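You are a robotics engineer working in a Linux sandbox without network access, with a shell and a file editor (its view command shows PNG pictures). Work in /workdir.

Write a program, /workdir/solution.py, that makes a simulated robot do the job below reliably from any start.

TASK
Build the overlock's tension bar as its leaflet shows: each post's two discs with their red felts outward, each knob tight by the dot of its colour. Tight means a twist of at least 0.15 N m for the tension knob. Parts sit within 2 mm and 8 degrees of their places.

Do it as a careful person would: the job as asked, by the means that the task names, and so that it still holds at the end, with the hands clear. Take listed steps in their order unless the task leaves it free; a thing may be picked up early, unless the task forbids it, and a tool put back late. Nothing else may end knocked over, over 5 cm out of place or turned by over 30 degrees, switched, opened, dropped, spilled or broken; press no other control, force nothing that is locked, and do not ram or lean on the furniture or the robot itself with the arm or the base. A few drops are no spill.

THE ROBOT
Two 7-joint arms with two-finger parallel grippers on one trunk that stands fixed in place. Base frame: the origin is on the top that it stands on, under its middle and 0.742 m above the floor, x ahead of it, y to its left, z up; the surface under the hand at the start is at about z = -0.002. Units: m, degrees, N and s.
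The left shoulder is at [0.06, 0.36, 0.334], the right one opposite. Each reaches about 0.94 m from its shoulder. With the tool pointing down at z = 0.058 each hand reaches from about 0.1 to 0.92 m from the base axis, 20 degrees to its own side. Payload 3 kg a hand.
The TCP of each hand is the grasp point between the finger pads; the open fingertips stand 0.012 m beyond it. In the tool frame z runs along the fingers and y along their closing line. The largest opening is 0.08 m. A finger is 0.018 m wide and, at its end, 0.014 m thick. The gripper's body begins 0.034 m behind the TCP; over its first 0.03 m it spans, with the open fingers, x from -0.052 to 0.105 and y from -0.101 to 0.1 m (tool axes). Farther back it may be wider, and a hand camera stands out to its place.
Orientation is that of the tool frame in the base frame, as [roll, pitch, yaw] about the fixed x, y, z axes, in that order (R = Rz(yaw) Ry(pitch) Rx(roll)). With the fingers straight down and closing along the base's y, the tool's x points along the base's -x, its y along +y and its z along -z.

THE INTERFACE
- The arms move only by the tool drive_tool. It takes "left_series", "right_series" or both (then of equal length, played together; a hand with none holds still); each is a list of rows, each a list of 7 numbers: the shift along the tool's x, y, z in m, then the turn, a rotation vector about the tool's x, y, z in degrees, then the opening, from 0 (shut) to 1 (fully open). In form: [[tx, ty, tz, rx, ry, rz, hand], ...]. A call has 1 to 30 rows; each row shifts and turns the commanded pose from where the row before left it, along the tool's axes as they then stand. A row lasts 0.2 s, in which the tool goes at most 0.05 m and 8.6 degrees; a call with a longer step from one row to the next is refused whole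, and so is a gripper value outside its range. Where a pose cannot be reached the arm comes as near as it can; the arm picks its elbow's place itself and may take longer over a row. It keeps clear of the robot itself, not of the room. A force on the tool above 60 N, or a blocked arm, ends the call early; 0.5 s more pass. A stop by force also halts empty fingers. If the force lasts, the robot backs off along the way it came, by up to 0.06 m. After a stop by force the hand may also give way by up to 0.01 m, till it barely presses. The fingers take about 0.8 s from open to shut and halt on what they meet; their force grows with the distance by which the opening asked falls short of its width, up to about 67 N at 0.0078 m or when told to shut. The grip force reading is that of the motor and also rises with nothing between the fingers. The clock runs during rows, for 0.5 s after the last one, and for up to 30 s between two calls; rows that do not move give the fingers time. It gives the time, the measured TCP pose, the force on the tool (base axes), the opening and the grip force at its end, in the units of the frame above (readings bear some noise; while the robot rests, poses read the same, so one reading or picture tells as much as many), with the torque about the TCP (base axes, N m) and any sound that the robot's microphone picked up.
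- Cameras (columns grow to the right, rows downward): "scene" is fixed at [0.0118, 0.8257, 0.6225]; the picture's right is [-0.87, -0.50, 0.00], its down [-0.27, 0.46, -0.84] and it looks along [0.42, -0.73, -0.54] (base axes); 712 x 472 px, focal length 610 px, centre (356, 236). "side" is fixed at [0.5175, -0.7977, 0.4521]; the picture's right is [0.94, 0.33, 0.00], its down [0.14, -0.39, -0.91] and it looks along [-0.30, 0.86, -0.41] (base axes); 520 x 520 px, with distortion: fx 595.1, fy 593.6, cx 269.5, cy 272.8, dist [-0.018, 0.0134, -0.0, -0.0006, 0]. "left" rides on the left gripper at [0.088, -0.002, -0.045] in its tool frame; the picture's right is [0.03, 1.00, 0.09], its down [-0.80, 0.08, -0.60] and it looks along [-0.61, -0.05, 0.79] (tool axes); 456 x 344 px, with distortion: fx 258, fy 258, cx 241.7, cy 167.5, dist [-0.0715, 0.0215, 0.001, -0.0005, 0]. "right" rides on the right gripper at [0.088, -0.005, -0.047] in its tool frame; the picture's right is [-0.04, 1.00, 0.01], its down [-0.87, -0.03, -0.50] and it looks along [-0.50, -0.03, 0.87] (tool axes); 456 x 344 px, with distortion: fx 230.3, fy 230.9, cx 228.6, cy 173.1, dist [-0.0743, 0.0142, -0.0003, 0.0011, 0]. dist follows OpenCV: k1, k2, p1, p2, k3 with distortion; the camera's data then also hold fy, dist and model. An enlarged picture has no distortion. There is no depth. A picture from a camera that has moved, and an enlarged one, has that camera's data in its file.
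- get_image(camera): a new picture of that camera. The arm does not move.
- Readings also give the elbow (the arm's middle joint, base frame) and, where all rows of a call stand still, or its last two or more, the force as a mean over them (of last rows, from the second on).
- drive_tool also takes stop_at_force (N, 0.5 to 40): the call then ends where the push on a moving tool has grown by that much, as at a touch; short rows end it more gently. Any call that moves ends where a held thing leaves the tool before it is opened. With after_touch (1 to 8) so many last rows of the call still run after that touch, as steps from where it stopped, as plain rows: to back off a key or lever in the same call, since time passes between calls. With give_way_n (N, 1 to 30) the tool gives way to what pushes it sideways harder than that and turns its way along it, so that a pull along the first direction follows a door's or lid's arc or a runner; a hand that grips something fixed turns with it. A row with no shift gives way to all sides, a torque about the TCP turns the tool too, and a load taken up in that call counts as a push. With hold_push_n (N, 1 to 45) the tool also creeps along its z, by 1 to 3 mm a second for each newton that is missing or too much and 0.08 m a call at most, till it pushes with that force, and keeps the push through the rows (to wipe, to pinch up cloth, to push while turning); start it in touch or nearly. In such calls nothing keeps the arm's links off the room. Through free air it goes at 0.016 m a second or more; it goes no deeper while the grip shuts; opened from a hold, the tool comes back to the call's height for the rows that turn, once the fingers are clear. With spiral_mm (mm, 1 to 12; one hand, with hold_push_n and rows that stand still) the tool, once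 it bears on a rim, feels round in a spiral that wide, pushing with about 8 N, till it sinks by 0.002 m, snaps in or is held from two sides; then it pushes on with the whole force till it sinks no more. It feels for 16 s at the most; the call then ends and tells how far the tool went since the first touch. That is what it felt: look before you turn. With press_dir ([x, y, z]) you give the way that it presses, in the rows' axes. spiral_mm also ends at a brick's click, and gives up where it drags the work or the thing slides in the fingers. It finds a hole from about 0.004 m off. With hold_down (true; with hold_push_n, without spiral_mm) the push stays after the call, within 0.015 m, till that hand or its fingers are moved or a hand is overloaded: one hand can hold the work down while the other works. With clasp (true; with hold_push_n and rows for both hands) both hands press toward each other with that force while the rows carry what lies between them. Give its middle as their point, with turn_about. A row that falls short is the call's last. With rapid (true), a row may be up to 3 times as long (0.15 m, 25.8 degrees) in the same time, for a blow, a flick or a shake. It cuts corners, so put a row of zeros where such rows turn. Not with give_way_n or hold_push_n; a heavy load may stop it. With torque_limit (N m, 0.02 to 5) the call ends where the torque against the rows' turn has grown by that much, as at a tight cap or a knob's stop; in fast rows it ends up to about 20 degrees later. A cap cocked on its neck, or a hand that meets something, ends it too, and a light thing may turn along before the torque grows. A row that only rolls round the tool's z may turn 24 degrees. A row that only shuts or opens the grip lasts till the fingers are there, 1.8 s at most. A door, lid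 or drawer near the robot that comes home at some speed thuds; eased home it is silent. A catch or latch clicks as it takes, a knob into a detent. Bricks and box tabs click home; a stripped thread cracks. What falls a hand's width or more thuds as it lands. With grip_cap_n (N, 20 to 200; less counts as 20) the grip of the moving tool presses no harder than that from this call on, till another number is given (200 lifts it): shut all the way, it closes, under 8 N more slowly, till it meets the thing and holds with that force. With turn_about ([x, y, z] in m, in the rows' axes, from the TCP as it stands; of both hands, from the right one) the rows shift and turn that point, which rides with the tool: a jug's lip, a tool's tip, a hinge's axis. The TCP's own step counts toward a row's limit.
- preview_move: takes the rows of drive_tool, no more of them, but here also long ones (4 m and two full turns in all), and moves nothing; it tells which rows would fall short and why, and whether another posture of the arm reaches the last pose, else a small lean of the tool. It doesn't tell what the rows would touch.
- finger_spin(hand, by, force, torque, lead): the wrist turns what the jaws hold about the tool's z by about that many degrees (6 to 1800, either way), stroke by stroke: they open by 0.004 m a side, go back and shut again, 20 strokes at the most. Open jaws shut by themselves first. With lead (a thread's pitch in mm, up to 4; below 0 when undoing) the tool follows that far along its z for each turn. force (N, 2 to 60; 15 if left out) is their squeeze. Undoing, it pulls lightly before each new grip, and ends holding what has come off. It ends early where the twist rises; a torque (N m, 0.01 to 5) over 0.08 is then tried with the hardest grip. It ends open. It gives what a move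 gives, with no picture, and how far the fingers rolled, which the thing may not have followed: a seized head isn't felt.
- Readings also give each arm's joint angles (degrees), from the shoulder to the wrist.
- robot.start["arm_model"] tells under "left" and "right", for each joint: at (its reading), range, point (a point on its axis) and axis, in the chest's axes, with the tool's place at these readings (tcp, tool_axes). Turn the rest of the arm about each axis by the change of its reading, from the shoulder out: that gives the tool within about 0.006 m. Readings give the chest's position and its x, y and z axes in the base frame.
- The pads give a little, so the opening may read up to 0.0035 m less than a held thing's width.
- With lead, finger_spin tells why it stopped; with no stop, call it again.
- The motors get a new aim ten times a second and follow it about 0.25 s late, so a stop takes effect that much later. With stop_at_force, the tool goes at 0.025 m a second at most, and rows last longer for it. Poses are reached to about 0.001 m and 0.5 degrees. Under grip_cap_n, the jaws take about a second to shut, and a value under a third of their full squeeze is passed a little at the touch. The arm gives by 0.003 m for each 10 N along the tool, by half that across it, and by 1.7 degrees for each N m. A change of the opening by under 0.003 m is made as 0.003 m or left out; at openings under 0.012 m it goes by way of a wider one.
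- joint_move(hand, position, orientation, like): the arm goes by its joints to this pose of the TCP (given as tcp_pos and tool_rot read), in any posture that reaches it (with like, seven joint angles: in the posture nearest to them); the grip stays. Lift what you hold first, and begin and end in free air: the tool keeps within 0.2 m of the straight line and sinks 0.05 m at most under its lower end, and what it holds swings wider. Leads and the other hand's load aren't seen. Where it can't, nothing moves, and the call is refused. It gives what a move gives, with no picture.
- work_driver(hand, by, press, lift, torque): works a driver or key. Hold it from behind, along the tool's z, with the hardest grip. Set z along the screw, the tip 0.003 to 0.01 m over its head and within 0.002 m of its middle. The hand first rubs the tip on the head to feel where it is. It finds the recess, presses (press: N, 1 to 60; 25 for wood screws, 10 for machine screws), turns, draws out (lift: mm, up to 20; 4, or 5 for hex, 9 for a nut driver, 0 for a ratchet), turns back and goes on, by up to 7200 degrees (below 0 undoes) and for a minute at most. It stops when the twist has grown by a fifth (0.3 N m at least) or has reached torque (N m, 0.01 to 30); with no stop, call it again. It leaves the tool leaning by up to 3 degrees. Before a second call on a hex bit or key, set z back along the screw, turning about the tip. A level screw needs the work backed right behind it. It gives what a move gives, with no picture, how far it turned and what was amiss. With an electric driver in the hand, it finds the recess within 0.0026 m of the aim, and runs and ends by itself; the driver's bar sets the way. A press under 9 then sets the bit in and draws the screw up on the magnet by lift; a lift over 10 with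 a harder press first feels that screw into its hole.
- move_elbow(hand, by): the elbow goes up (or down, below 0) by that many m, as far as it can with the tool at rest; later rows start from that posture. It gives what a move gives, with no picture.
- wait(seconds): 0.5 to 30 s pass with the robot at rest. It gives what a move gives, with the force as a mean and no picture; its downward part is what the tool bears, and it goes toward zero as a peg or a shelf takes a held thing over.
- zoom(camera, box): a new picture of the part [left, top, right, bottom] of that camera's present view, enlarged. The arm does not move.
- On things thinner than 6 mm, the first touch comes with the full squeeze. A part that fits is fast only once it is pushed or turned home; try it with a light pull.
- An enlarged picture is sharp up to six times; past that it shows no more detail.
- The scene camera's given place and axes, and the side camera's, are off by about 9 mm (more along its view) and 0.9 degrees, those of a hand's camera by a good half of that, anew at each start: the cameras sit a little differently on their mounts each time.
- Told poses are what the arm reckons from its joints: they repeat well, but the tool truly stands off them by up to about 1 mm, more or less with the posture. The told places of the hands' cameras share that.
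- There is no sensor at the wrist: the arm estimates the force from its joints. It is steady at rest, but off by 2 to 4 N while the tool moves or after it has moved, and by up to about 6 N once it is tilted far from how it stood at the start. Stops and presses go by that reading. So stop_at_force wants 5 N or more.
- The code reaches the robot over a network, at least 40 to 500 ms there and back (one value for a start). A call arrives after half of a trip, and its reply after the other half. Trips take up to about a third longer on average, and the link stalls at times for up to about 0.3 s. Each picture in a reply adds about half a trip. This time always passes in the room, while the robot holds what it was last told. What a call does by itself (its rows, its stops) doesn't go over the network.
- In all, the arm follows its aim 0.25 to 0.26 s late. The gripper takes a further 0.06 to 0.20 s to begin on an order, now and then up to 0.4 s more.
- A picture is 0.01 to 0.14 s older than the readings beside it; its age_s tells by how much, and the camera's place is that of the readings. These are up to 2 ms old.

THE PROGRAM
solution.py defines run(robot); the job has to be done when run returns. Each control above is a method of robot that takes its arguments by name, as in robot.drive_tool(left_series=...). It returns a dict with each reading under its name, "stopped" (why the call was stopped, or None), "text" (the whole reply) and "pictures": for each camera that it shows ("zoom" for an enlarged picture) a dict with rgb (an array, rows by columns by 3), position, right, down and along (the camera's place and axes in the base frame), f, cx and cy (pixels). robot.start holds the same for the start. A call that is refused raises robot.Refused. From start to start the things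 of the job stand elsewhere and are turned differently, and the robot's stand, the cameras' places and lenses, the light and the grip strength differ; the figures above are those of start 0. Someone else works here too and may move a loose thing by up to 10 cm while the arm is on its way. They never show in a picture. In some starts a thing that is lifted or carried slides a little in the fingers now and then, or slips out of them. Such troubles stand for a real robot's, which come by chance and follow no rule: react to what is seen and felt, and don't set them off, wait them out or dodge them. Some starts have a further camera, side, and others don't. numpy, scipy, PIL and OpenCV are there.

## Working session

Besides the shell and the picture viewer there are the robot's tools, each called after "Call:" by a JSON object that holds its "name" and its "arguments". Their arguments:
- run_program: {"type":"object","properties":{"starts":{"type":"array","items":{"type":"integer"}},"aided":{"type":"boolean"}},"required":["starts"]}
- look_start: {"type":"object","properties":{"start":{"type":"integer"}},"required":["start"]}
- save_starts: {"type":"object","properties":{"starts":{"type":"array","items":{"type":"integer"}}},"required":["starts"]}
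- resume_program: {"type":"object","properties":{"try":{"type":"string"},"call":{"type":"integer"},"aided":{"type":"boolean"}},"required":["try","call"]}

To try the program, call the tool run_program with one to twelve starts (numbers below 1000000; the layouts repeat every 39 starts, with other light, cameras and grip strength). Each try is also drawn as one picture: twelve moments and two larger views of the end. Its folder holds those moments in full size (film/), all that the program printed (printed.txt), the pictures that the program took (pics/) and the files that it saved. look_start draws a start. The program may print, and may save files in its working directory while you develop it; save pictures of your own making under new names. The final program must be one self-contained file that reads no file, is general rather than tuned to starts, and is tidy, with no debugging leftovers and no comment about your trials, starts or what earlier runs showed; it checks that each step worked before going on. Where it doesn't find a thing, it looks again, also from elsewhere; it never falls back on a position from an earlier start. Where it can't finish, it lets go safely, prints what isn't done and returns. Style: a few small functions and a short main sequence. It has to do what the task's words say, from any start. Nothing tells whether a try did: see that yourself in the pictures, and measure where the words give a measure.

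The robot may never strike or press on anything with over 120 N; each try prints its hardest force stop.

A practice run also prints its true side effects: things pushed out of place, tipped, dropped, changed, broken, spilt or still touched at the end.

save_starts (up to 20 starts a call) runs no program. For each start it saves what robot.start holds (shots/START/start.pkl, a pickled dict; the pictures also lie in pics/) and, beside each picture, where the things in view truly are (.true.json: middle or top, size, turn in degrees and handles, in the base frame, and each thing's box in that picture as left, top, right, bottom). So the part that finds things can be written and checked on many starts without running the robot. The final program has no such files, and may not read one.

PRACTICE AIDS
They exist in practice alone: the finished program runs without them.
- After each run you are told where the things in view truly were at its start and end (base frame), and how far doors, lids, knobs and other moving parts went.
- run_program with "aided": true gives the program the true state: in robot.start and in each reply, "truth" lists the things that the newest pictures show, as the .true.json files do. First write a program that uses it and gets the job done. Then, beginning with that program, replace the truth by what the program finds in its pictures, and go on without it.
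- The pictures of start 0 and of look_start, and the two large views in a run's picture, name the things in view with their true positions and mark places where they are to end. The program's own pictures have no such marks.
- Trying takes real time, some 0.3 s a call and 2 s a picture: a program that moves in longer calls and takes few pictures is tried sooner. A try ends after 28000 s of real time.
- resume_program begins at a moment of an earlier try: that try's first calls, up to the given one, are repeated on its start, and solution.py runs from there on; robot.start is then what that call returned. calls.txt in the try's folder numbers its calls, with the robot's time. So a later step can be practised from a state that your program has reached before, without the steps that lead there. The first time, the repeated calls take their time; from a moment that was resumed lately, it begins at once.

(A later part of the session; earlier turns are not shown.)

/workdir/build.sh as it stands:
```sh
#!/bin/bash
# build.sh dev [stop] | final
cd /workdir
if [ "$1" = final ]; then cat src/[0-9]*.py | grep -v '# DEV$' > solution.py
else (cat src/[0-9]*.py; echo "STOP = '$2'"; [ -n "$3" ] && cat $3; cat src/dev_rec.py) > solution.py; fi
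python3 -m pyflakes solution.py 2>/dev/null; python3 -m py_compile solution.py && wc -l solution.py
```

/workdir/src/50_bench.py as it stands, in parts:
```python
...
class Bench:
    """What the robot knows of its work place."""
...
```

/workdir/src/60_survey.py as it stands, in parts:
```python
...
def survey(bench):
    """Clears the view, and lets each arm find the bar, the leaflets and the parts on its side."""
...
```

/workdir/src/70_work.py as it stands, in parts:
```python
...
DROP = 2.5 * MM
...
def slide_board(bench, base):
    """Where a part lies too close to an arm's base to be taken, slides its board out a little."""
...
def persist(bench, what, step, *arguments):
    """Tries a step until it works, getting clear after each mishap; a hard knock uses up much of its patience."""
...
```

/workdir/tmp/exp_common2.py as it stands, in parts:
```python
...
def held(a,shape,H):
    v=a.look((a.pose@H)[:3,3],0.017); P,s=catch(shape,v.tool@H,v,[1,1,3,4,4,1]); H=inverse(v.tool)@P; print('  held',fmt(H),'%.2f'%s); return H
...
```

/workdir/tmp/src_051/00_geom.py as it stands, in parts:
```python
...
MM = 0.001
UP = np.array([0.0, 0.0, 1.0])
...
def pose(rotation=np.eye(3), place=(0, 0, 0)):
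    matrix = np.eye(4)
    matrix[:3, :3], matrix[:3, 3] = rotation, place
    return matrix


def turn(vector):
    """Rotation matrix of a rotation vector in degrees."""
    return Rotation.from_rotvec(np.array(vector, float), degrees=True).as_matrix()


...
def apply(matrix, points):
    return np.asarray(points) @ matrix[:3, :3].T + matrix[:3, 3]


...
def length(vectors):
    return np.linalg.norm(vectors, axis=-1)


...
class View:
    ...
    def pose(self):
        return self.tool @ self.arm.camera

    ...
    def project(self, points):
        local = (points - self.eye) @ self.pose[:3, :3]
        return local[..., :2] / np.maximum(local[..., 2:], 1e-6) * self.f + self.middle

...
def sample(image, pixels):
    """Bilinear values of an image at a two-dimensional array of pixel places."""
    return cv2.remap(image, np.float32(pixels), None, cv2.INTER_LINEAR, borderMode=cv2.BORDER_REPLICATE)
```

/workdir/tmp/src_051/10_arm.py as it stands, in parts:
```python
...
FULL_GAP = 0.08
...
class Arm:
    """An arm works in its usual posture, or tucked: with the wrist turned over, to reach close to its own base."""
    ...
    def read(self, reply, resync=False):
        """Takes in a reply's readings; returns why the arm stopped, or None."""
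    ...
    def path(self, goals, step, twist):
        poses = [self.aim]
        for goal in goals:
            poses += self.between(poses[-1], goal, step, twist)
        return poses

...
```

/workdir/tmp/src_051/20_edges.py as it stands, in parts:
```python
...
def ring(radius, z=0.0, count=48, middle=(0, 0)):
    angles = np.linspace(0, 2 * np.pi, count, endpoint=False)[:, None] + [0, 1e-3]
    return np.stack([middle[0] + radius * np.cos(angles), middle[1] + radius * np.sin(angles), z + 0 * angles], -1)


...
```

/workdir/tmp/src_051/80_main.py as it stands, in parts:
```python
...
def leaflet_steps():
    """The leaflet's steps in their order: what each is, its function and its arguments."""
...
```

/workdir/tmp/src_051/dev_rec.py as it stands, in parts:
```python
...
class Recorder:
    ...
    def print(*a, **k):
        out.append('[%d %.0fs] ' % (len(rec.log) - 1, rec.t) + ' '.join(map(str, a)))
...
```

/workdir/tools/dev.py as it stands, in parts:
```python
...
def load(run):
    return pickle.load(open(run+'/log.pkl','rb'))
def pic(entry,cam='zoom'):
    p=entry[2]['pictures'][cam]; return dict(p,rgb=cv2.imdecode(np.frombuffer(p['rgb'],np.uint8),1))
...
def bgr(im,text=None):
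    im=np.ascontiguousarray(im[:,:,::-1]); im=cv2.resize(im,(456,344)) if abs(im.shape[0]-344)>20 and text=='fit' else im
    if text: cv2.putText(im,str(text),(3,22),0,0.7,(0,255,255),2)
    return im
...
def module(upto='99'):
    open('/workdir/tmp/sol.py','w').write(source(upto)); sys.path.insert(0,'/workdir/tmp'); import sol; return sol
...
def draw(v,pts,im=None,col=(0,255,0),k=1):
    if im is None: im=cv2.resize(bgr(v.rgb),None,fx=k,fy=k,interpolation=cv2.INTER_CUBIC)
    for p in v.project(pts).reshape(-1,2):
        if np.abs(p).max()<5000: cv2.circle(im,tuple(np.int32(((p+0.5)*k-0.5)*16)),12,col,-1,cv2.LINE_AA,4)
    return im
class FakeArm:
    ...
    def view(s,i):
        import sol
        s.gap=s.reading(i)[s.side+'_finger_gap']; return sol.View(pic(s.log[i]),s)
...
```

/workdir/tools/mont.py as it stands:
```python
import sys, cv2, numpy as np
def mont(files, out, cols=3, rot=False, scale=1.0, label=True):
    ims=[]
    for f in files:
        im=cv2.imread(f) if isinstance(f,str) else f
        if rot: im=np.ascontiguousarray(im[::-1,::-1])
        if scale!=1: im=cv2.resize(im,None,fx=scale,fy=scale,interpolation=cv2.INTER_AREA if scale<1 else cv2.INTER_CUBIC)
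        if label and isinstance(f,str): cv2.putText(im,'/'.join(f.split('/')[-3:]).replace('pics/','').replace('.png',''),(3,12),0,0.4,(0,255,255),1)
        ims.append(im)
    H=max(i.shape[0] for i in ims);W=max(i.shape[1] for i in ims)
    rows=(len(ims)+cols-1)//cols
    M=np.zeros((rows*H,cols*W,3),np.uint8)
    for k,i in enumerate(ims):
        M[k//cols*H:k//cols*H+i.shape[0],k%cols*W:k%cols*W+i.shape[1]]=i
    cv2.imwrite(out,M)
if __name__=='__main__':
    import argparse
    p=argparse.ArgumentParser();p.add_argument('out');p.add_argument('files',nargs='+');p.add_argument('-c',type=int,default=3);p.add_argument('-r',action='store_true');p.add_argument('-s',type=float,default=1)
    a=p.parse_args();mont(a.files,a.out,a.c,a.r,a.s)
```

```bash
cd /workdir && cat > tmp/t6.py <<'EOF'
import sys; sys.path.insert(0,'tools')
from dev import *
S=module(); from sol import *
ims=[]
for run in sorted(glob.glob('runs/052*')):
    log=load(run); kept=pickle.load(open(run+'/kept.pkl','rb')); L=open(run+'/out.txt').read().split('\n')
    for l in L:
        m=re.match(r'\[(\d+) \d+s\]    bar \[.*?\] \[(.*?)\] ax.* yaw (\S+)',l)
        if m: bar=pose(turn(UP*float(m[3])),np.array(m[2].split(),float)*MM); break
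    for l in L:
        m=re.match(r'\[(\d+) \d+s\] DRAG \[(.*?)\] \[(.*?)\]',l)
        if not m: continue
        spot,way=np.array(m[2].split(),float),np.array(m[3].split(),float)
        if length(way)<0.0295: continue
        place=spot-way*0.1-UP*2*MM; i=int(m[1])
        while log[i][0]!='zoom': i-=1
        side=log[i][1]['camera']; a=FakeArm(log,side); a.camera=kept[side][0]; view=a.view(i)
        ways=ring(1)[:,0]
        colours = sample(view.logs, view.project(place + ways * np.arange(18, 50, 3)[:, None, None] * MM))
        unrest = ndimage.gaussian_filter1d(length(colours - np.median(colours[:4], (0, 1))).mean(0), 4, mode="wrap")
        obs=apply(bar,np.array([(x, y, 0) for x in np.linspace(-128, 128, 27) for y in np.linspace(-43, 35, 9)])*MM)
        room = length(((place + 0.03 * ways)[:, None] - obs)[..., :2]).min(1)
        w = ways[(unrest - 6 * np.minimum(room, 0.07)).argmin()]
        im=draw(view,place+np.linspace(0,0.03,30)[:,None]*w); im=draw(view,place+np.linspace(0,1,8)[:,None]*way,im,(0,0,255))
        ims.append(cv2.resize(im,(320,240)))
mont(ims,'/workdir/tmp/a.png',5)
EOF
python3 tmp/t6.py
```

```text
(no output)
```

View /workdir/tmp/a.png

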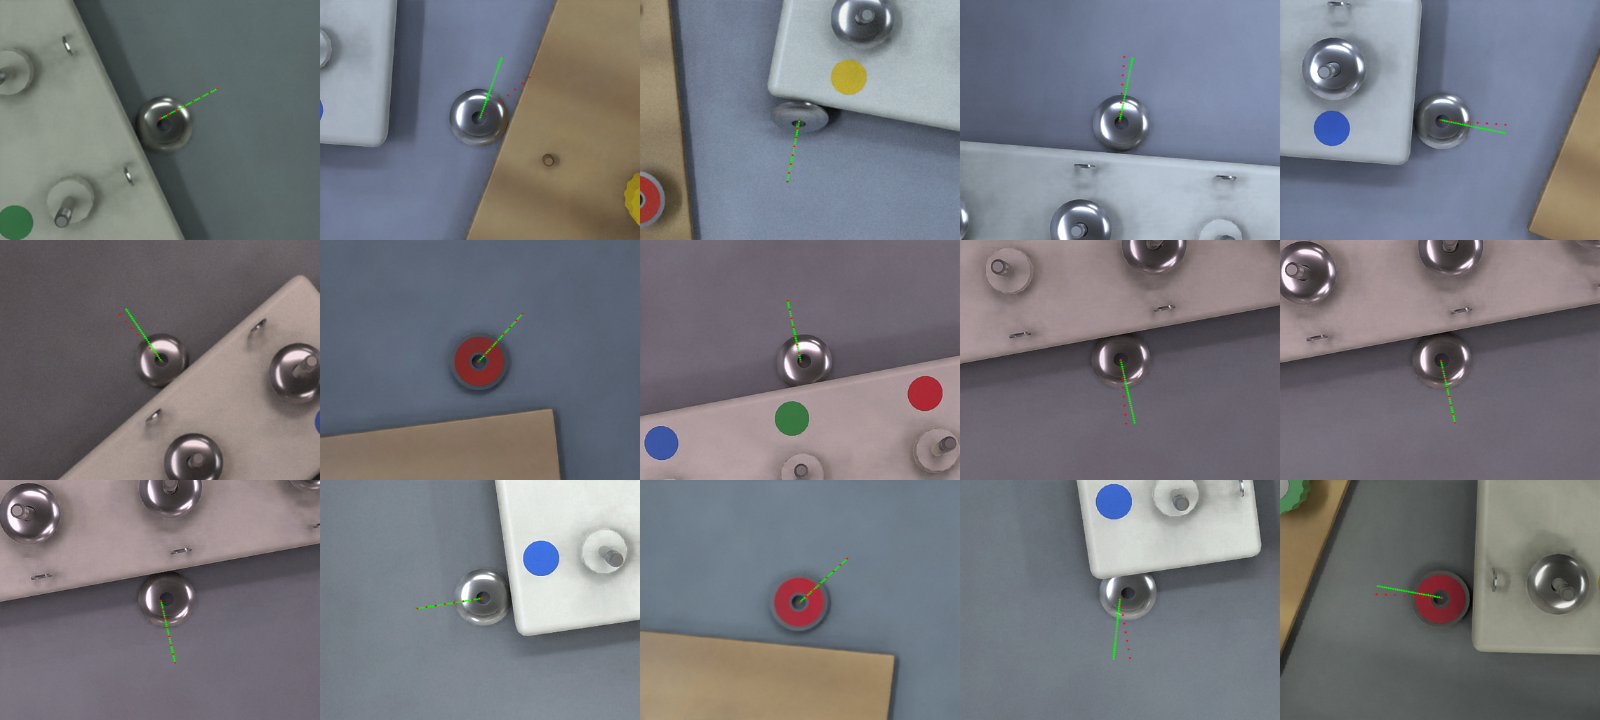

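```bash
cd /workdir && cat tmp/exp_fault.py; grep -h -B3 "left the tool; the comm\|slipped out" runs/0{32,33,38,41,44,51}*/out.txt | grep -E "\] (the|tight)" | sed -E 's/^\[[^]]*\] //; s/ on the .* post//; s/; the comm.*//; s/the (left|right) arm stopped: //; s/ \((left|right) hand\)//' | sort | uniq -c
```

```text
_slide_on, _tighten, _refit, _state = slide_on, tighten, refit_bar, {}
def slide_on(bench, mouth, depth):
    arm = bench.arm
    if bench.held.kind == "yellow knob" and 'perch' not in _state:
        _state['perch'] = 1; print("! FAULT perch")
        arm.creep(mouth @ pose(place=[0, 2.6 * MM, 0]), (2 * MM, 0.3 * MM)); return True
    return _slide_on(bench, mouth, depth)
def tighten(bench, kind, index):
    if index == 1 and 'off' not in _state:
        _state['off'] = 1; print("! FAULT off")
        hover_over(bench, index); arm, knob = bench.arm, follow_knob(bench, index)
        arm.creep(holding(KNOB_GRIP, knob.place + UP * 5 * MM, arm.polar(arm.pose)[3]), (0.02, 0)); arm.set_opening(0)
        arm.move(shifted(arm.aim, UP * 0.006), shifted(arm.aim, UP * 0.006 + bench.bar[:3, :3] @ [0.028, -0.012, 0]), step=0.004); arm.set_opening(0.04)
        arm.move(shifted(arm.aim, UP * 0.04))
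    return _tighten(bench, kind, index)
def refit_bar(bench, index):
    if bench.held and bench.held.shape is SPRING and index == 2 and _state.setdefault('arm', bench.arm) is bench.arm and _state.get('n', 0) < 5:
        _state['n'] = _state.get('n', 0) + 1; raise Trouble("FAULT arm")
    return _refit(bench, index)
      1 the blue knob: stopped in row 9: the held thing left the tool
      1 the lower disc: stopped in row 6: the held thing left the tool
      1 the upper disc: it slipped out of the fingers
      1 the upper disc: stopped in row 18: the held thing left the tool
      1 the upper disc: stopped in row 7: the held thing left the tool
```

```bash
cd /workdir && cat > tmp/exp_rand.py <<'EOF'

_move, _mount, _S = Arm.move, mount, {'rng': np.random.default_rng(), 'left': None}
def _dropping_move(self, *goals, step=0.04, **options):
    bench = _S.get('bench')
    if not bench or not bench.held or bench.arm is not self or options or _S['left'] is None or self.opening > 0 or length((goals[-1] - self.aim)[:3, 3]) < 0.02:
        return _move(self, *goals, step=step, **options)
    rows = self.rows([*goals, goals[-1]], step, 8)[:26]
    if _S['left'] >= len(rows):
        _S['left'] -= len(rows)
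        return _move(self, *goals, step=step, **options)
    k, _S['left'] = _S['left'], None
    rows = (rows + [[0] * 7] * 3)[:k + 3]
    for row in rows[k:]: row[6] = (self.gap + 0.012) / FULL_GAP
    self.read(self.robot.drive_tool(**{f"{self.side}_series": rows}), resync=True)
    print("X DROP", bench.held.kind, self.place)
    _move(self, self.aim)
    return "the held thing left the tool"
Arm.move = _dropping_move
def run(robot):
    bench = _S['bench'] = Bench(robot); survey(bench); rng = _S['rng']
    for arm in bench.arms:
        with suppress(Trouble): slide_board(bench, arm.base)
    for step in leaflet_steps():
        if step[1] is tighten: continue
        _S['left'] = int(rng.integers(3, 24)) if rng.random() < 0.6 else None
        try: persist(bench, *step)
        except Trouble as e:
            print("X FAIL", e)
            with suppress(Trouble): persist(bench, "X leave", leave)
    persist(bench, "X leave", leave); print("END")
EOF
./build.sh dev x tmp/exp_rand.py
```

```text
1571 solution.py
```

Call:
{"name": "run_program", "arguments": {"starts": [132,2,4,7,9,11,14,16,18,20,22,25], "aided": true}}

```text
start 132: the program ran to its end; ended at 1413 s after 998 calls; force stops 2, the hardest at 60 N; side effects: none; picture: runs/053_start132/film.png
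truly, at the start (base frame, m): tension bar middle [0.302, -0.026, 0.022], turned 83.0 degrees; tension disc middle [0.287, -0.227, 0.011], turned -76.0 degrees; tension disc middle [0.376, -0.214, 0.011], turned -84.0 degrees; needle spring middle [0.337, 0.307, 0.008], turned 82.0 degrees; tension disc middle [0.383, -0.266, 0.011], turned -73.0 degrees; tension disc middle [0.294, -0.279, 0.011], turned -79.0 degrees; needle spring middle [0.303, 0.323, 0.008], turned 64.0 degrees; tension disc middle [0.302, -0.33, 0.011], turned -106.0 degrees; tension disc middle [0.391, -0.318, 0.011], turned 117.0 degrees; looper spring middle [0.423, 0.198, 0.008], turned -165.0 degrees; tension disc middle [0.398, -0.369, 0.011], turned -93.0 degrees; tension disc middle [0.309, -0.382, 0.011], turned -98.0 degrees; looper spring middle [0.426, 0.3, 0.008], turned -167.0 degrees; tension knob middle [0.388, 0.215, 0.009], turned -12.0 degrees; tension knob middle [0.46, -0.19, 0.001], turned 9.0 degrees; tension knob middle [0.405, -0.412, 0.001], turned 92.0 degrees
truly, at the end (base frame, m): tension bar middle [0.302, -0.026, 0.022], turned 83.0 degrees; tension disc middle [0.287, -0.117, 0.024], turned -145.0 degrees; tension disc middle [0.31, 0.067, 0.028], turned -74.0 degrees; needle spring middle [0.287, -0.118, 0.038], turned 105.0 degrees; tension disc middle [0.302, 0.006, 0.024], turned 50.0 degrees; tension disc middle [0.295, -0.056, 0.028], turned -147.0 degrees; needle spring middle [0.294, -0.056, 0.038], turned -21.0 degrees; tension disc middle [0.295, -0.056, 0.024], turned -168.0 degrees; tension disc middle [0.303, 0.006, 0.028], turned -119.0 degrees; looper spring middle [0.311, 0.067, 0.038], turned -119.0 degrees; tension disc middle [0.311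, 0.067, 0.024], turned 18.0 degrees; tension disc middle [0.287, -0.117, 0.028], turned -16.0 degrees; looper spring middle [0.303, 0.006, 0.038], turned -119.0 degrees; tension knob middle [0.287, -0.117, 0.06], turned 106.0 degrees; tension knob middle [0.295, -0.056, 0.06], turned -31.0 degrees; tension knob middle [0.303, 0.006, 0.06], turned 74.0 degrees
real 1217 s [998 1413s] END

start 2: the program ran to its end; ended at 3001 s after 1895 calls; force stops 3, the hardest at 133 N; side effects: none; picture: runs/053_start2/film.png
truly, at the start (base frame, m): tension bar middle [0.264, 0.065, 0.024], turned -10.0 degrees; tension disc middle [0.347, -0.141, 0.013], turned -69.0 degrees; tension disc middle [0.432, -0.114, 0.013], turned -78.0 degrees; needle spring middle [0.3, 0.398, 0.01], turned 50.0 degrees; tension disc middle [0.449, -0.163, 0.013], turned 121.0 degrees; tension disc middle [0.363, -0.191, 0.013], turned -68.0 degrees; needle spring middle [0.249, 0.416, 0.01], turned -152.0 degrees; tension disc middle [0.379, -0.24, 0.013], turned 113.0 degrees; tension disc middle [0.465, -0.212, 0.013], turned -71.0 degrees; looper spring middle [0.238, 0.262, 0.01], turned 171.0 degrees; tension disc middle [0.481, -0.262, 0.013], turned 103.0 degrees; tension disc middle [0.396, -0.29, 0.013], turned 128.0 degrees; looper spring middle [0.198, 0.292, 0.01], turned -159.0 degrees; tension knob middle [0.251, 0.369, 0.011], turned -5.0 degrees; tension knob middle [0.294, 0.453, 0.011], turned -43.0 degrees; tension knob middle [0.468, -0.286, 0.011], turned 119.0 degrees
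truly, at the end (base frame, m): tension bar middle [0.262, 0.066, 0.024], turned -10.0 degrees; tension disc middle [0.171, 0.084, 0.026], turned -63.0 degrees; tension disc middle [0.231, 0.074, 0.03], turned -118.0 degrees; needle spring middle [0.171, 0.084, 0.04], turned 40.0 degrees; tension disc middle [0.354, 0.053, 0.026], turned -66.0 degrees; tension disc middle [0.354, 0.053, 0.03], turned -58.0 degrees; needle spring middle [0.232, -0.087, 0.002], turned 150.0 degrees; tension disc middle [0.294, 0.064, 0.026], turned 31.0 degrees; tension disc middle [0.17, 0.084, 0.03], turned 100.0 degrees; looper spring middle [0.293, 0.064, 0.036], turned 115.0 degrees; tension disc middle [0.231, 0.074, 0.026], turned 169.0 degrees; tension disc middle [0.259, 0.051, 0.018], turned 147.0 degrees; looper spring middle [0.354, 0.053, 0.04], turned 131.0 degrees; tension knob middle [0.171, 0.084, 0.063], turned 73.0 degrees; tension knob middle [0.232, 0.074, 0.063], turned 38.0 degrees; tension knob middle [0.293, 0.064, 0.063], turned 152.0 degrees
real 2484 s [1895 3001s] END

start 4: the program ran to its end; ended at 3003 s after 1715 calls; force stops 0; side effects: none; picture: runs/053_start4/film.png
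truly, at the start (base frame, m): tension bar middle [0.274, 0.033, 0.025], turned -73.0 degrees; tension disc middle [0.376, -0.135, 0.013], turned 78.0 degrees; tension disc middle [0.463, -0.116, 0.013], turned -76.0 degrees; needle spring middle [0.24, 0.23, 0.01], turned 114.0 degrees; tension disc middle [0.475, -0.166, 0.013], turned -95.0 degrees; tension disc middle [0.387, -0.185, 0.013], turned 93.0 degrees; needle spring middle [0.291, 0.297, 0.01], turned -88.0 degrees; tension disc middle [0.399, -0.236, 0.013], turned 106.0 degrees; tension disc middle [0.486, -0.217, 0.013], turned 90.0 degrees; looper spring middle [0.261, 0.339, 0.01], turned -128.0 degrees; tension disc middle [0.498, -0.267, 0.013], turned -85.0 degrees; tension disc middle [0.41, -0.287, 0.013], turned -61.0 degrees; looper spring middle [0.437, -0.321, 0.002], turned -4.0 degrees; tension knob middle [0.31, 0.403, 0.012], turned 13.0 degrees; tension knob middle [0.402, 0.247, 0.012], turned -120.0 degrees; tension knob middle [0.329, 0.241, 0.012], turned 120.0 degrees
truly, at the end (base frame, m): tension bar middle [0.274, 0.034, 0.025], turned -73.0 degrees; tension disc middle [0.25, 0.123, 0.026], turned -162.0 degrees; tension disc middle [0.268, 0.064, 0.03], turned 73.0 degrees; needle spring middle [0.268, 0.064, 0.04], turned -126.0 degrees; tension disc middle [0.286, 0.005, 0.03], turned -178.0 degrees; tension disc middle [0.305, -0.054, 0.03], turned -76.0 degrees; needle spring middle [0.249, 0.123, 0.04], turned -8.0 degrees; tension disc middle [0.268, 0.064, 0.026], turned -117.0 degrees; tension disc middle [0.25, 0.123, 0.03], turned 47.0 degrees; looper spring middle [0.305, -0.054, 0.04], turned -76.0 degrees; tension disc middle [0.287, 0.004, 0.026],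 turned 52.0 degrees; tension disc middle [0.305, -0.054, 0.026], turned 64.0 degrees; looper spring middle [0.286, 0.004, 0.04], turned -31.0 degrees; tension knob middle [0.25, 0.123, 0.063], turned 104.0 degrees; tension knob middle [0.268, 0.064, 0.063], turned -39.0 degrees; tension knob middle [0.523, -0.025, 0.007], turned -39.0 degrees
real 2311 s [1715 3002s] END

start 7: the program ran to its end; ended at 1246 s after 973 calls; force stops 0; side effects: none; picture: runs/053_start7/film.png
truly, at the start (base frame, m): tension bar middle [0.249, 0.087, 0.024], turned -83.0 degrees; tension disc middle [0.236, 0.466, 0.013], turned 62.0 degrees; tension disc middle [0.324, 0.444, 0.013], turned 83.0 degrees; needle spring middle [0.302, -0.179, 0.01], turned -63.0 degrees; tension disc middle [0.311, 0.394, 0.013], turned 98.0 degrees; tension disc middle [0.223, 0.416, 0.013], turned -123.0 degrees; needle spring middle [0.317, -0.088, 0.002], turned -90.0 degrees; tension disc middle [0.21, 0.366, 0.013], turned 65.0 degrees; tension disc middle [0.297, 0.343, 0.013], turned 86.0 degrees; looper spring middle [0.272, -0.103, 0.002], turned -107.0 degrees; tension disc middle [0.283, 0.293, 0.013], turned 67.0 degrees; tension disc middle [0.196, 0.316, 0.013], turned -108.0 degrees; looper spring middle [0.405, -0.149, 0.01], turned 27.0 degrees; tension knob middle [0.445, -0.123, 0.011], turned -54.0 degrees; tension knob middle [0.345, -0.146, 0.011], turned 3.0 degrees; tension knob middle [0.452, -0.286, 0.011], turned -138.0 degrees
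truly, at the end (base frame, m): tension bar middle [0.248, 0.086, 0.024], turned -82.0 degrees; tension disc middle [0.239, 0.179, 0.026], turned 41.0 degrees; tension disc middle [0.256, 0.056, 0.03], turned -136.0 degrees; needle spring middle [0.247, 0.117, 0.04], turned -74.0 degrees; tension disc middle [0.255, 0.056, 0.026], turned -117.0 degrees; tension disc middle [0.264, -0.005, 0.026], turned 29.0 degrees; needle spring middle [0.239, 0.179, 0.04], turned -151.0 degrees; tension disc middle [0.248, 0.117, 0.026], turned 59.0 degrees; tension disc middle [0.239, 0.179, 0.03], turned 156.0 degrees; looper spring middle [0.264, -0.005, 0.04], turned -52.0 degrees; tension disc middle [0.264, -0.006, 0.03], turned -94.0 degrees; tension disc middle [0.248, 0.117, 0.03], turned -86.0 degrees; looper spring middle [0.256, 0.056, 0.04], turned 140.0 degrees; tension knob middle [0.239, 0.179, 0.062], turned 151.0 degrees; tension knob middle [0.247, 0.117, 0.062], turned 115.0 degrees; tension knob middle [0.256, 0.056, 0.062], turned 175.0 degrees
real 1123 s [973 1246s] END

start 9: the program ran to its end; ended at 1083 s after 913 calls; force stops 0; side effects: none; picture: runs/053_start9/film.png
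truly, at the start (base frame, m): tension bar middle [0.266, 0.019, 0.024], turned -26.0 degrees; tension disc middle [0.292, 0.362, 0.013], turned 102.0 degrees; tension disc middle [0.382, 0.367, 0.013], turned -67.0 degrees; needle spring middle [0.493, -0.298, 0.01], turned -23.0 degrees; tension disc middle [0.385, 0.316, 0.013], turned 107.0 degrees; tension disc middle [0.296, 0.31, 0.013], turned -61.0 degrees; needle spring middle [0.35, -0.19, 0.01], turned 29.0 degrees; tension disc middle [0.299, 0.257, 0.013], turned -80.0 degrees; tension disc middle [0.389, 0.264, 0.013], turned 107.0 degrees; looper spring middle [0.407, -0.17, 0.01], turned 35.0 degrees; tension disc middle [0.392, 0.212, 0.013], turned 93.0 degrees; tension disc middle [0.303, 0.206, 0.013], turned -99.0 degrees; looper spring middle [0.333, -0.259, 0.01], turned 165.0 degrees; tension knob middle [0.449, -0.17, 0.011], turned -34.0 degrees; tension knob middle [0.452, -0.304, 0.011], turned 145.0 degrees; tension knob middle [0.479, -0.221, 0.011], turned -42.0 degrees
truly, at the end (base frame, m): tension bar middle [0.266, 0.019, 0.024], turned -26.0 degrees; tension disc middle [0.352, -0.019, 0.026], turned 25.0 degrees; tension disc middle [0.351, -0.019, 0.03], turned -118.0 degrees; needle spring middle [0.239, 0.035, 0.04], turned 56.0 degrees; tension disc middle [0.184, 0.062, 0.026], turned 22.0 degrees; tension disc middle [0.24, 0.035, 0.03], turned -118.0 degrees; needle spring middle [0.183, 0.062, 0.04], turned 16.0 degrees; tension disc middle [0.24, 0.035, 0.026], turned 11.0 degrees; tension disc middle [0.184, 0.062, 0.03], turned 21.0 degrees; looper spring middle [0.351, -0.018, 0.04], turned 53.0 degrees; tension disc middle [0.296, 0.008, 0.026], turned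 23.0 degrees; tension disc middle [0.296, 0.009, 0.03], turned -137.0 degrees; looper spring middle [0.296, 0.008, 0.04], turned 155.0 degrees; tension knob middle [0.184, 0.062, 0.063], turned 15.0 degrees; tension knob middle [0.24, 0.035, 0.063], turned 148.0 degrees; tension knob middle [0.296, 0.008, 0.063], turned -8.0 degrees
real 989 s [913 1083s] END

start 11: the program ran to its end; ended at 1764 s after 1295 calls; force stops 0; side effects: none; picture: runs/053_start11/film.png
truly, at the start (base frame, m): tension bar middle [0.325, 0.014, 0.026], turned 95.0 degrees; tension disc middle [0.37, -0.168, 0.014], turned -75.0 degrees; tension disc middle [0.459, -0.158, 0.014], turned 80.0 degrees; needle spring middle [0.366, 0.337, 0.011], turned -161.0 degrees; tension disc middle [0.465, -0.209, 0.014], turned -88.0 degrees; tension disc middle [0.376, -0.22, 0.014], turned 89.0 degrees; needle spring middle [0.303, -0.228, 0.003], turned -45.0 degrees; tension disc middle [0.383, -0.272, 0.014], turned -101.0 degrees; tension disc middle [0.472, -0.261, 0.014], turned 103.0 degrees; looper spring middle [0.404, 0.31, 0.011], turned 100.0 degrees; tension disc middle [0.478, -0.312, 0.014], turned -99.0 degrees; tension disc middle [0.389, -0.323, 0.014], turned 101.0 degrees; looper spring middle [0.394, -0.366, 0.003], turned 31.0 degrees; tension knob middle [0.315, 0.326, 0.013], turned -22.0 degrees; tension knob middle [0.307, 0.365, 0.013], turned 10.0 degrees; tension knob middle [0.337, 0.278, 0.013], turned -26.0 degrees
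truly, at the end (base frame, m): tension bar middle [0.324, 0.014, 0.026], turned 95.0 degrees; tension disc middle [0.329, -0.079, 0.027], turned -145.0 degrees; tension disc middle [0.312, 0.107, 0.031], turned -20.0 degrees; needle spring middle [0.369, 0.343, 0.011], turned -156.0 degrees; tension disc middle [0.323, -0.017, 0.027], turned -127.0 degrees; tension disc middle [0.312, 0.106, 0.027], turned 51.0 degrees; needle spring middle [0.329, -0.078, 0.041], turned -115.0 degrees; tension disc middle [0.323, -0.016, 0.031], turned -108.0 degrees; tension disc middle [0.329, -0.079, 0.031], turned 75.0 degrees; looper spring middle [0.318, 0.045, 0.041], turned -61.0 degrees; tension disc middle [0.318, 0.044, 0.027], turned 41.0 degrees; tension disc middle [0.318, 0.045, 0.031], turned -119.0 degrees; looper spring middle [0.313, 0.106, 0.041], turned 14.0 degrees; tension knob middle [0.329, -0.079, 0.064], turned 26.0 degrees; tension knob middle [0.323, -0.017, 0.064], turned 76.0 degrees; tension knob middle [0.318, 0.045, 0.064], turned -119.0 degrees
real 1619 s [1295 1764s] END

start 14: the program ran to its end; ended at 2140 s after 1585 calls; force stops 0; side effects: none; picture: runs/053_start14/film.png
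truly, at the start (base frame, m): tension bar middle [0.217, -0.094, 0.028], turned -179.0 degrees; tension disc middle [0.203, 0.346, 0.017], turned 71.0 degrees; tension disc middle [0.293, 0.343, 0.017], turned -81.0 degrees; needle spring middle [0.168, -0.209, 0.014], turned -138.0 degrees; tension disc middle [0.291, 0.291, 0.017], turned -107.0 degrees; tension disc middle [0.201, 0.294, 0.017], turned -103.0 degrees; needle spring middle [0.197, -0.232, 0.014], turned -74.0 degrees; tension disc middle [0.199, 0.242, 0.017], turned 77.0 degrees; tension disc middle [0.289, 0.239, 0.017], turned -64.0 degrees; looper spring middle [0.321, -0.187, 0.014], turned 151.0 degrees; tension disc middle [0.288, 0.187, 0.017], turned -96.0 degrees; tension disc middle [0.197, 0.19, 0.017], turned -95.0 degrees; looper spring middle [0.297, -0.25, 0.014], turned 11.0 degrees; tension knob middle [0.357, -0.23, 0.015], turned 40.0 degrees; tension knob middle [0.282, -0.213, 0.015], turned -133.0 degrees; tension knob middle [0.309, -0.349, 0.015], turned 134.0 degrees
truly, at the end (base frame, m): tension bar middle [0.217, -0.094, 0.028], turned -179.0 degrees; tension disc middle [0.248, -0.096, 0.03], turned -168.0 degrees; tension disc middle [0.124, -0.1, 0.034], turned 44.0 degrees; needle spring middle [0.248, -0.096, 0.044], turned -108.0 degrees; tension disc middle [0.124, -0.099, 0.03], turned 9.0 degrees; tension disc middle [0.248, -0.096, 0.034], turned -131.0 degrees; needle spring middle [0.311, -0.095, 0.044], turned 3.0 degrees; tension disc middle [0.31, -0.095, 0.03], turned -15.0 degrees; tension disc middle [0.31, -0.095, 0.034], turned -80.0 degrees; looper spring middle [0.124, -0.038, 0.006], turned 49.0 degrees; tension disc middle [0.186,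 -0.098, 0.03], turned -50.0 degrees; tension disc middle [0.186, -0.098, 0.034], turned -89.0 degrees; looper spring middle [0.186, -0.097, 0.044], turned 73.0 degrees; tension knob middle [0.31, -0.094, 0.067], turned 101.0 degrees; tension knob middle [0.248, -0.096, 0.067], turned -107.0 degrees; tension knob middle [0.186, -0.098, 0.067], turned -145.0 degrees
real 1992 s [1585 2140s] END

start 16: the program ran to its end; ended at 3010 s after 1942 calls; force stops 4, the hardest at 60 N; side effects: none; picture: runs/053_start16/film.png
truly, at the start (base frame, m): tension bar middle [0.302, 0.038, 0.02], turned -65.0 degrees; tension disc middle [0.227, 0.373, 0.009], turned -83.0 degrees; tension disc middle [0.318, 0.376, 0.009], turned 101.0 degrees; needle spring middle [0.226, -0.159, -0.002], turned -47.0 degrees; tension disc middle [0.319, 0.325, 0.009], turned -85.0 degrees; tension disc middle [0.23, 0.321, 0.009], turned 98.0 degrees; needle spring middle [0.328, -0.193, 0.006], turned -78.0 degrees; tension disc middle [0.232, 0.269, 0.009], turned 102.0 degrees; tension disc middle [0.322, 0.273, 0.009], turned -63.0 degrees; looper spring middle [0.27, -0.275, 0.006], turned -159.0 degrees; tension disc middle [0.324, 0.22, 0.009], turned 83.0 degrees; tension disc middle [0.234, 0.217, 0.009], turned 87.0 degrees; looper spring middle [0.265, -0.305, 0.006], turned -158.0 degrees; tension knob middle [0.395, -0.274, 0.007], turned -123.0 degrees; tension knob middle [0.402, -0.165, 0.007], turned 56.0 degrees; tension knob middle [0.431, -0.367, -0.001], turned -97.0 degrees
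truly, at the end (base frame, m): tension bar middle [0.302, 0.037, 0.02], turned -65.0 degrees; tension disc middle [0.317, 0.01, 0.022], turned -43.0 degrees; tension disc middle [0.265, 0.122, 0.026], turned -157.0 degrees; needle spring middle [0.291, 0.066, 0.036], turned -85.0 degrees; tension disc middle [0.292, 0.066, 0.022], turned -178.0 degrees; tension disc middle [0.264, 0.155, 0.014], turned -109.0 degrees; needle spring middle [0.265, 0.122, 0.036], turned -130.0 degrees; tension disc middle [0.292, 0.066, 0.026], turned 14.0 degrees; tension disc middle [0.212, 0.154, -0.008], turned -19.0 degrees; looper spring middle [0.317, 0.01, 0.032], turned 167.0 degrees; tension disc middle [0.265, 0.122, 0.022], turned 180.0 degrees; tension disc middle [0.344, -0.046, 0.022], turned -16.0 degrees; looper spring middle [0.344, -0.047, 0.032], turned -177.0 degrees; tension knob middle [0.41, 0.013, 0.003], turned 66.0 degrees; tension knob middle [0.291, 0.066, 0.059], turned 51.0 degrees; tension knob middle [0.318, 0.01, 0.059], turned -73.0 degrees
real 2475 s [1942 3010s] END

start 18: the program ran to its end; ended at 1387 s after 996 calls; force stops 0; side effects: none; picture: runs/053_start18/film.png
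truly, at the start (base frame, m): tension bar middle [0.289, 0.063, 0.028], turned -175.0 degrees; tension disc middle [0.303, 0.422, 0.017], turned 108.0 degrees; tension disc middle [0.392, 0.424, 0.017], turned 87.0 degrees; needle spring middle [0.439, -0.173, 0.006], turned 50.0 degrees; tension disc middle [0.394, 0.373, 0.017], turned -95.0 degrees; tension disc middle [0.304, 0.37, 0.017], turned -90.0 degrees; needle spring middle [0.437, -0.271, 0.006], turned 102.0 degrees; tension disc middle [0.305, 0.319, 0.017], turned -88.0 degrees; tension disc middle [0.395, 0.32, 0.017], turned 118.0 degrees; looper spring middle [0.391, -0.21, 0.014], turned 147.0 degrees; tension disc middle [0.397, 0.269, 0.017], turned -80.0 degrees; tension disc middle [0.307, 0.266, 0.017], turned 89.0 degrees; looper spring middle [0.262, -0.156, 0.014], turned 122.0 degrees; tension knob middle [0.353, -0.228, 0.015], turned -146.0 degrees; tension knob middle [0.372, -0.17, 0.015], turned 111.0 degrees; tension knob middle [0.284, -0.35, 0.007], turned -86.0 degrees
truly, at the end (base frame, m): tension bar middle [0.289, 0.063, 0.028], turned -175.0 degrees; tension disc middle [0.259, 0.058, 0.03], turned -107.0 degrees; tension disc middle [0.32, 0.063, 0.034], turned 30.0 degrees; needle spring middle [0.382, 0.069, 0.044], turned 145.0 degrees; tension disc middle [0.383, 0.069, 0.03], turned -135.0 degrees; tension disc middle [0.197, 0.052, 0.03], turned 124.0 degrees; needle spring middle [0.32, 0.063, 0.044], turned 30.0 degrees; tension disc middle [0.259, 0.058, 0.034], turned 178.0 degrees; tension disc middle [0.382, 0.069, 0.034], turned 72.0 degrees; looper spring middle [0.197, 0.052, 0.044], turned -179.0 degrees; tension disc middle [0.32, 0.063, 0.03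], turned -107.0 degrees; tension disc middle [0.197, 0.051, 0.034], turned 81.0 degrees; looper spring middle [0.259, 0.057, 0.044], turned 159.0 degrees; tension knob middle [0.382, 0.069, 0.067], turned -164.0 degrees; tension knob middle [0.321, 0.063, 0.067], turned -164.0 degrees; tension knob middle [0.259, 0.057, 0.067], turned -50.0 degrees
real 1219 s [996 1386s] END

start 20: the program ran to its end; ended at 1583 s after 1176 calls; force stops 0; side effects: none; picture: runs/053_start20/film.png
truly, at the start (base frame, m): tension bar middle [0.301, 0.006, 0.022], turned 34.0 degrees; tension disc middle [0.303, -0.175, 0.011], turned -89.0 degrees; tension disc middle [0.393, -0.174, 0.011], turned -101.0 degrees; needle spring middle [0.258, -0.391, 0.0], turned 113.0 degrees; tension disc middle [0.394, -0.227, 0.011], turned 95.0 degrees; tension disc middle [0.304, -0.227, 0.011], turned 76.0 degrees; needle spring middle [0.283, 0.304, 0.008], turned 66.0 degrees; tension disc middle [0.304, -0.28, 0.011], turned 73.0 degrees; tension disc middle [0.394, -0.278, 0.011], turned -103.0 degrees; looper spring middle [0.378, 0.276, 0.008], turned 11.0 degrees; tension disc middle [0.395, -0.33, 0.011], turned 81.0 degrees; tension disc middle [0.304, -0.331, 0.011], turned 81.0 degrees; looper spring middle [0.311, 0.357, 0.008], turned 25.0 degrees; tension knob middle [0.362, 0.187, 0.009], turned -14.0 degrees; tension knob middle [0.437, 0.24, 0.009], turned 89.0 degrees; tension knob middle [0.416, 0.278, 0.009], turned -83.0 degrees
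truly, at the end (base frame, m): tension bar middle [0.301, 0.008, 0.022], turned 34.0 degrees; tension disc middle [0.274, -0.008, 0.024], turned -34.0 degrees; tension disc middle [0.325, 0.027, 0.028], turned -51.0 degrees; needle spring middle [0.273, -0.007, 0.038], turned 12.0 degrees; tension disc middle [0.376, 0.062, 0.024], turned 159.0 degrees; tension disc middle [0.376, 0.062, 0.028], turned -122.0 degrees; needle spring middle [0.223, -0.042, 0.038], turned 69.0 degrees; tension disc middle [0.222, -0.043, 0.024], turned 138.0 degrees; tension disc middle [0.274, -0.008, 0.028], turned -24.0 degrees; looper spring middle [0.374, -0.1, 0.0], turned 150.0 degrees; tension disc middle [0.325, 0.027, 0.024], turned -124.0 degrees; tension disc middle [0.223, -0.043, 0.028], turned -19.0 degrees; looper spring middle [0.324, 0.028, 0.038], turned 28.0 degrees; tension knob middle [0.222, -0.042, 0.061], turned -138.0 degrees; tension knob middle [0.273, -0.007, 0.061], turned -33.0 degrees; tension knob middle [0.325, 0.027, 0.061], turned -137.0 degrees
real 1421 s [1176 1583s] END

start 22: the program ran to its end; ended at 1896 s after 1439 calls; force stops 1, the hardest at 92 N; side effects: none; picture: runs/053_start22/film.png
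truly, at the start (base frame, m): tension bar middle [0.32, 0.101, 0.03], turned 103.0 degrees; tension disc middle [0.209, 0.467, 0.019], turned -85.0 degrees; tension disc middle [0.295, 0.495, 0.019], turned -61.0 degrees; needle spring middle [0.384, -0.231, 0.016], turned -44.0 degrees; tension disc middle [0.311, 0.445, 0.019], turned -71.0 degrees; tension disc middle [0.225, 0.418, 0.019], turned 104.0 degrees; needle spring middle [0.348, -0.072, 0.016], turned 55.0 degrees; tension disc middle [0.241, 0.368, 0.019], turned -86.0 degrees; tension disc middle [0.326, 0.396, 0.019], turned -65.0 degrees; looper spring middle [0.491, -0.151, 0.016], turned -138.0 degrees; tension disc middle [0.343, 0.347, 0.019], turned -66.0 degrees; tension disc middle [0.257, 0.319, 0.019], turned -59.0 degrees; looper spring middle [0.374, -0.281, 0.008], turned -109.0 degrees; tension knob middle [0.416, -0.208, 0.017], turned 100.0 degrees; tension knob middle [0.505, -0.063, 0.017], turned -14.0 degrees; tension knob middle [0.525, -0.199, 0.017], turned -154.0 degrees
truly, at the end (base frame, m): tension bar middle [0.32, 0.101, 0.03], turned 103.0 degrees; tension disc middle [0.325, 0.071, 0.032], turned -152.0 degrees; tension disc middle [0.324, 0.071, 0.036], turned 98.0 degrees; needle spring middle [0.339, 0.01, 0.046], turned 79.0 degrees; tension disc middle [0.302, 0.083, 0.024], turned 33.0 degrees; tension disc middle [0.311, 0.131, 0.036], turned -99.0 degrees; needle spring middle [0.325, 0.07, 0.046], turned 36.0 degrees; tension disc middle [0.338, 0.01, 0.032], turned -54.0 degrees; tension disc middle [0.296, 0.192, 0.032], turned -9.0 degrees; looper spring middle [0.31, 0.131, 0.046], turned -10.0 degrees; tension disc middle [0.31, 0.13, 0.032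], turned -32.0 degrees; tension disc middle [0.339, 0.011, 0.036], turned 150.0 degrees; looper spring middle [0.296, 0.192, 0.042], turned -99.0 degrees; tension knob middle [0.339, 0.01, 0.069], turned 48.0 degrees; tension knob middle [0.325, 0.071, 0.069], turned 180.0 degrees; tension knob middle [0.31, 0.131, 0.069], turned 15.0 degrees
real 1805 s [1439 1896s] END

start 25: the program ran to its end; ended at 2384 s after 1807 calls; force stops 0; side effects: none; picture: runs/053_start25/film.png
truly, at the start (base frame, m): tension bar middle [0.238, 0.066, 0.021], turned 153.0 degrees; tension disc middle [0.206, 0.418, 0.009], turned -86.0 degrees; tension disc middle [0.296, 0.415, 0.009], turned 91.0 degrees; needle spring middle [0.288, -0.364, 0.006], turned -116.0 degrees; tension disc middle [0.294, 0.363, 0.009], turned 85.0 degrees; tension disc middle [0.204, 0.365, 0.009], turned 95.0 degrees; needle spring middle [0.444, -0.176, 0.006], turned 106.0 degrees; tension disc middle [0.203, 0.313, 0.009], turned -82.0 degrees; tension disc middle [0.293, 0.311, 0.009], turned 97.0 degrees; looper spring middle [0.279, -0.228, 0.006], turned 164.0 degrees; tension disc middle [0.291, 0.259, 0.009], turned -77.0 degrees; tension disc middle [0.201, 0.262, 0.009], turned -93.0 degrees; looper spring middle [0.334, -0.331, 0.006], turned -5.0 degrees; tension knob middle [0.443, -0.249, 0.008], turned 29.0 degrees; tension knob middle [0.384, -0.176, 0.008], turned -153.0 degrees; tension knob middle [0.354, -0.239, 0.008], turned 119.0 degrees
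truly, at the end (base frame, m): tension bar middle [0.238, 0.065, 0.021], turned 153.0 degrees; tension disc middle [0.154, 0.105, 0.022], turned 155.0 degrees; tension disc middle [0.209, 0.077, 0.026], turned 154.0 degrees; needle spring middle [0.32, 0.02, 0.036], turned -113.0 degrees; tension disc middle [0.264, 0.049, 0.022], turned 29.0 degrees; tension disc middle [0.32, 0.02, 0.026], turned 175.0 degrees; needle spring middle [0.468, -0.166, -0.001], turned 3.0 degrees; tension disc middle [0.32, 0.02, 0.022], turned -136.0 degrees; tension disc middle [0.154, 0.105, 0.026], turned 64.0 degrees; looper spring middle [0.153, 0.105, 0.036], turned 143.0 degrees; tension disc middle [0.209, 0.077, 0.022], turned -130.0 degrees; tension disc middle [0.264, 0.049, 0.026], turned -149.0 degrees; looper spring middle [0.209, 0.077, 0.036], turned 26.0 degrees; tension knob middle [0.319, 0.02, 0.059], turned 92.0 degrees; tension knob middle [0.458, -0.12, 0.003], turned -116.0 degrees; tension knob middle [0.209, 0.077, 0.059], turned 123.0 degrees
real 2129 s [1807 2383s] END
```

```bash
cd /workdir; cat > tools/drops.sh <<'EOF'
#!/bin/bash
for r in runs/$1*; do echo "== $r"; grep -E "\] (X |DRAG |the [a-z]* (disc|spring|knob))" $r/out.txt | sed -E 's/^\[([0-9]+) [0-9]+s\] /\1 /; s/DRAG \[.*\] \[[^]]*\] (-?[0-9]+\.[0-9]).*/D\1/; s/the [a-z]* (disc|spring|knob) on the [a-z]* post:? //; s/something keeps the fingers from it/keeps/; s/the fingers did not close on it/noclose/; s/it lies differently/diff/; s/no hand can get there/nohand/; s/it is no longer where it was/gone/; s/it had to be stood upright first/stood/; s/it slipped out of the fingers/slip/; s/X DROP ([a-z ]*) \[.*/@\1/; s/the .* arm stopped:.*(left the tool|out of reach|limit).*/\1/; s/no .* is to be seen/unseen/;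 s/X FAIL.*/FAIL/' | grep -v "left the tool" | cut -c1-50 | awk '{k=$0; sub(/^[0-9]+ /,"",k); if (k==p && k !~ /@/) {printf "+"} else printf "|%s",$0; p=k}' | sed -E 's/\|([0-9]* @)/\n\1/g' | awk '/\|/{print; next} NF{n++} END{print n+0, "plain"}'; done
EOF
chmod +x tools/drops.sh; tools/drops.sh 053
```

```text
== runs/053_start11
509 @black spring|516 this is a white spring|536 gone+++++++++|746 FAIL
759 @white spring|814 gone|834 stood|839 diff|857 gone++|918 stood
1184 @blue knob|1225 stood+|1267 diff
4 plain
== runs/053_start132
234 @disc|371 keeps+|390 D12.6|452 keeps
5 plain
== runs/053_start14
|117 D-0.1
327 @disc|350 diff
489 @disc|498 slip
798 @white spring|861 keeps++++++++++|1365 nohand|1367 FAIL|1415 gone
5 plain
== runs/053_start16
437 @disc|491 keeps+|508 D21.8|575 limit|635 keeps|698 D21.8|762 limit|764 FAIL|773 keeps+|790 D21.7|857 keeps+|979 D22.1|1045 keeps|1106 limit|1166 D21.7|1231 limit|1233 FAIL
1372 @yellow knob|1391 nohand++++++++++|1843 FAIL
5 plain
== runs/053_start18
374 @disc|376 slip
428 @disc|620 diff
856 @red knob|900 stood|905 diff
4 plain
== runs/053_start2
|118 D0.5
309 @disc|344 slip|375 keeps|390 D0.0
446 @disc|462 keeps+
518 @disc|595 keeps+|608 nohand|663 keeps
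723 @disc|776 limit|832 keeps|834 FAIL|841 keeps+|854 nohand|911 keeps
989 @disc|1059 noclose|1123 keeps|1183 nohand
1298 @black spring|1334 this is a white spring|1350 gone+++++
1545 @spring|1577 stood|1582 diff|1599 gone+|1633 FAIL
4 plain
== runs/053_start20
482 @black spring|491 slip|506 this is a white spring|563 gone
649 @white spring|751 stood|756 diff|776 stood|781 diff|801 stood|806 diff|830 stood|835 diff|857 stood|862 diff|883 stood|885 FAIL
1055 @green knob|1094 stood|1113 gone
4 plain
== runs/053_start22
483 @disc|499 diff|548 keeps+|561 nohand|617 limit|679 keeps|736 nohand|798 keeps|800 FAIL
877 @black spring|927 stood|932 diff|953 stood|993 diff
8 plain
== runs/053_start25
|123 D0.2
247 @disc|256 slip
620 @black spring|662 this is a white spring+
709 @spring|716 nohand+|771 this is a white spring+|854 nohand|908 this is a white spring|939 diff+|1002 this is a white spring|1004 FAIL
1018 @white spring|1029 nohand++
1159 @red knob|1185 nohand++++++++++|1669 FAIL
4 plain
== runs/053_start4
370 @disc|447 keeps+|465 D0.0|515 keeps+|532 D0.3
686 @black spring|697 this is a white spring
796 @white spring|850 gone++
1044 @red knob|1069 diff|1096 stood
1196 @green knob|1224 nohand++++++++++|1663 FAIL
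4 plain
== runs/053_start7
|122 D0.3
553 @black spring|592 this is a white spring|622 stood
6 plain
== runs/053_start9
|122 D-2.9
193 @disc|299 keeps
382 @disc|615 gone
656 @black spring|665 diff|692 this is a white spring
2 plain
```

```bash
cd /workdir && cat > tools/multi.py <<'EOF'
import sys; sys.path.insert(0,'/workdir/tools')
from dev import *
ims=[]; pre=sys.argv[1]
for a in sys.argv[2:]:
    s,ix=a.split(':'); log=load(f'/workdir/runs/{pre}_start{s}')
    for i in map(int,ix.split(',')):
        while log[i][0]!='zoom': i-=1
        ims.append(bgr(cv2.resize(pic(log[i])['rgb'],(360,270)),f'{s}:{i}'))
mont(ims,'/workdir/tmp/a.png',min(4,len(ims)))
EOF
python3 tools/multi.py 053 11:516,536 2:1334,1350,1599 20:506,563 25:662,771,908 4:697,850 7:592 9:692 11:814,857; for x in 11:516 2:1334 20:506 25:662 25:771 4:697 7:592 9:692 11:536 2:1350; do grep -h "^\[${x#*:} " runs/053_start${x%:*}/out.txt | grep "seen\|part" | cut -c1-140; done
```

```text
[516 608s]    seen white spring [ 392.91 -367.95    6.59] ax [-4.4 -3.4] 0.76
[1334 2139s]    seen white spring [250.03 256.05  12.27] ax [ 0.1 -0.4] 0.91
[506 605s]    seen white spring [311.03 356.72  11.5 ] ax [ 0.2 -0.1] 0.87
[662 854s]    seen white spring [ 280.02 -227.7     8.  ] ax [0.2 0.1] 0.91
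[771 1010s]    seen white spring [ 334.68 -329.28   10.95] ax [-0.1 -0.2] 0.84
[697 1164s]    seen white spring [260.62 337.64  11.37] ax [ 0.2 -0.4] 0.93
[592 741s]    seen white spring [ 270.4  -103.94    3.04] ax [ 0.1 -0.4] 0.94
[692 829s]    seen white spring [ 334.45 -257.74   12.73] ax [-0.1  0.1] 0.88
```

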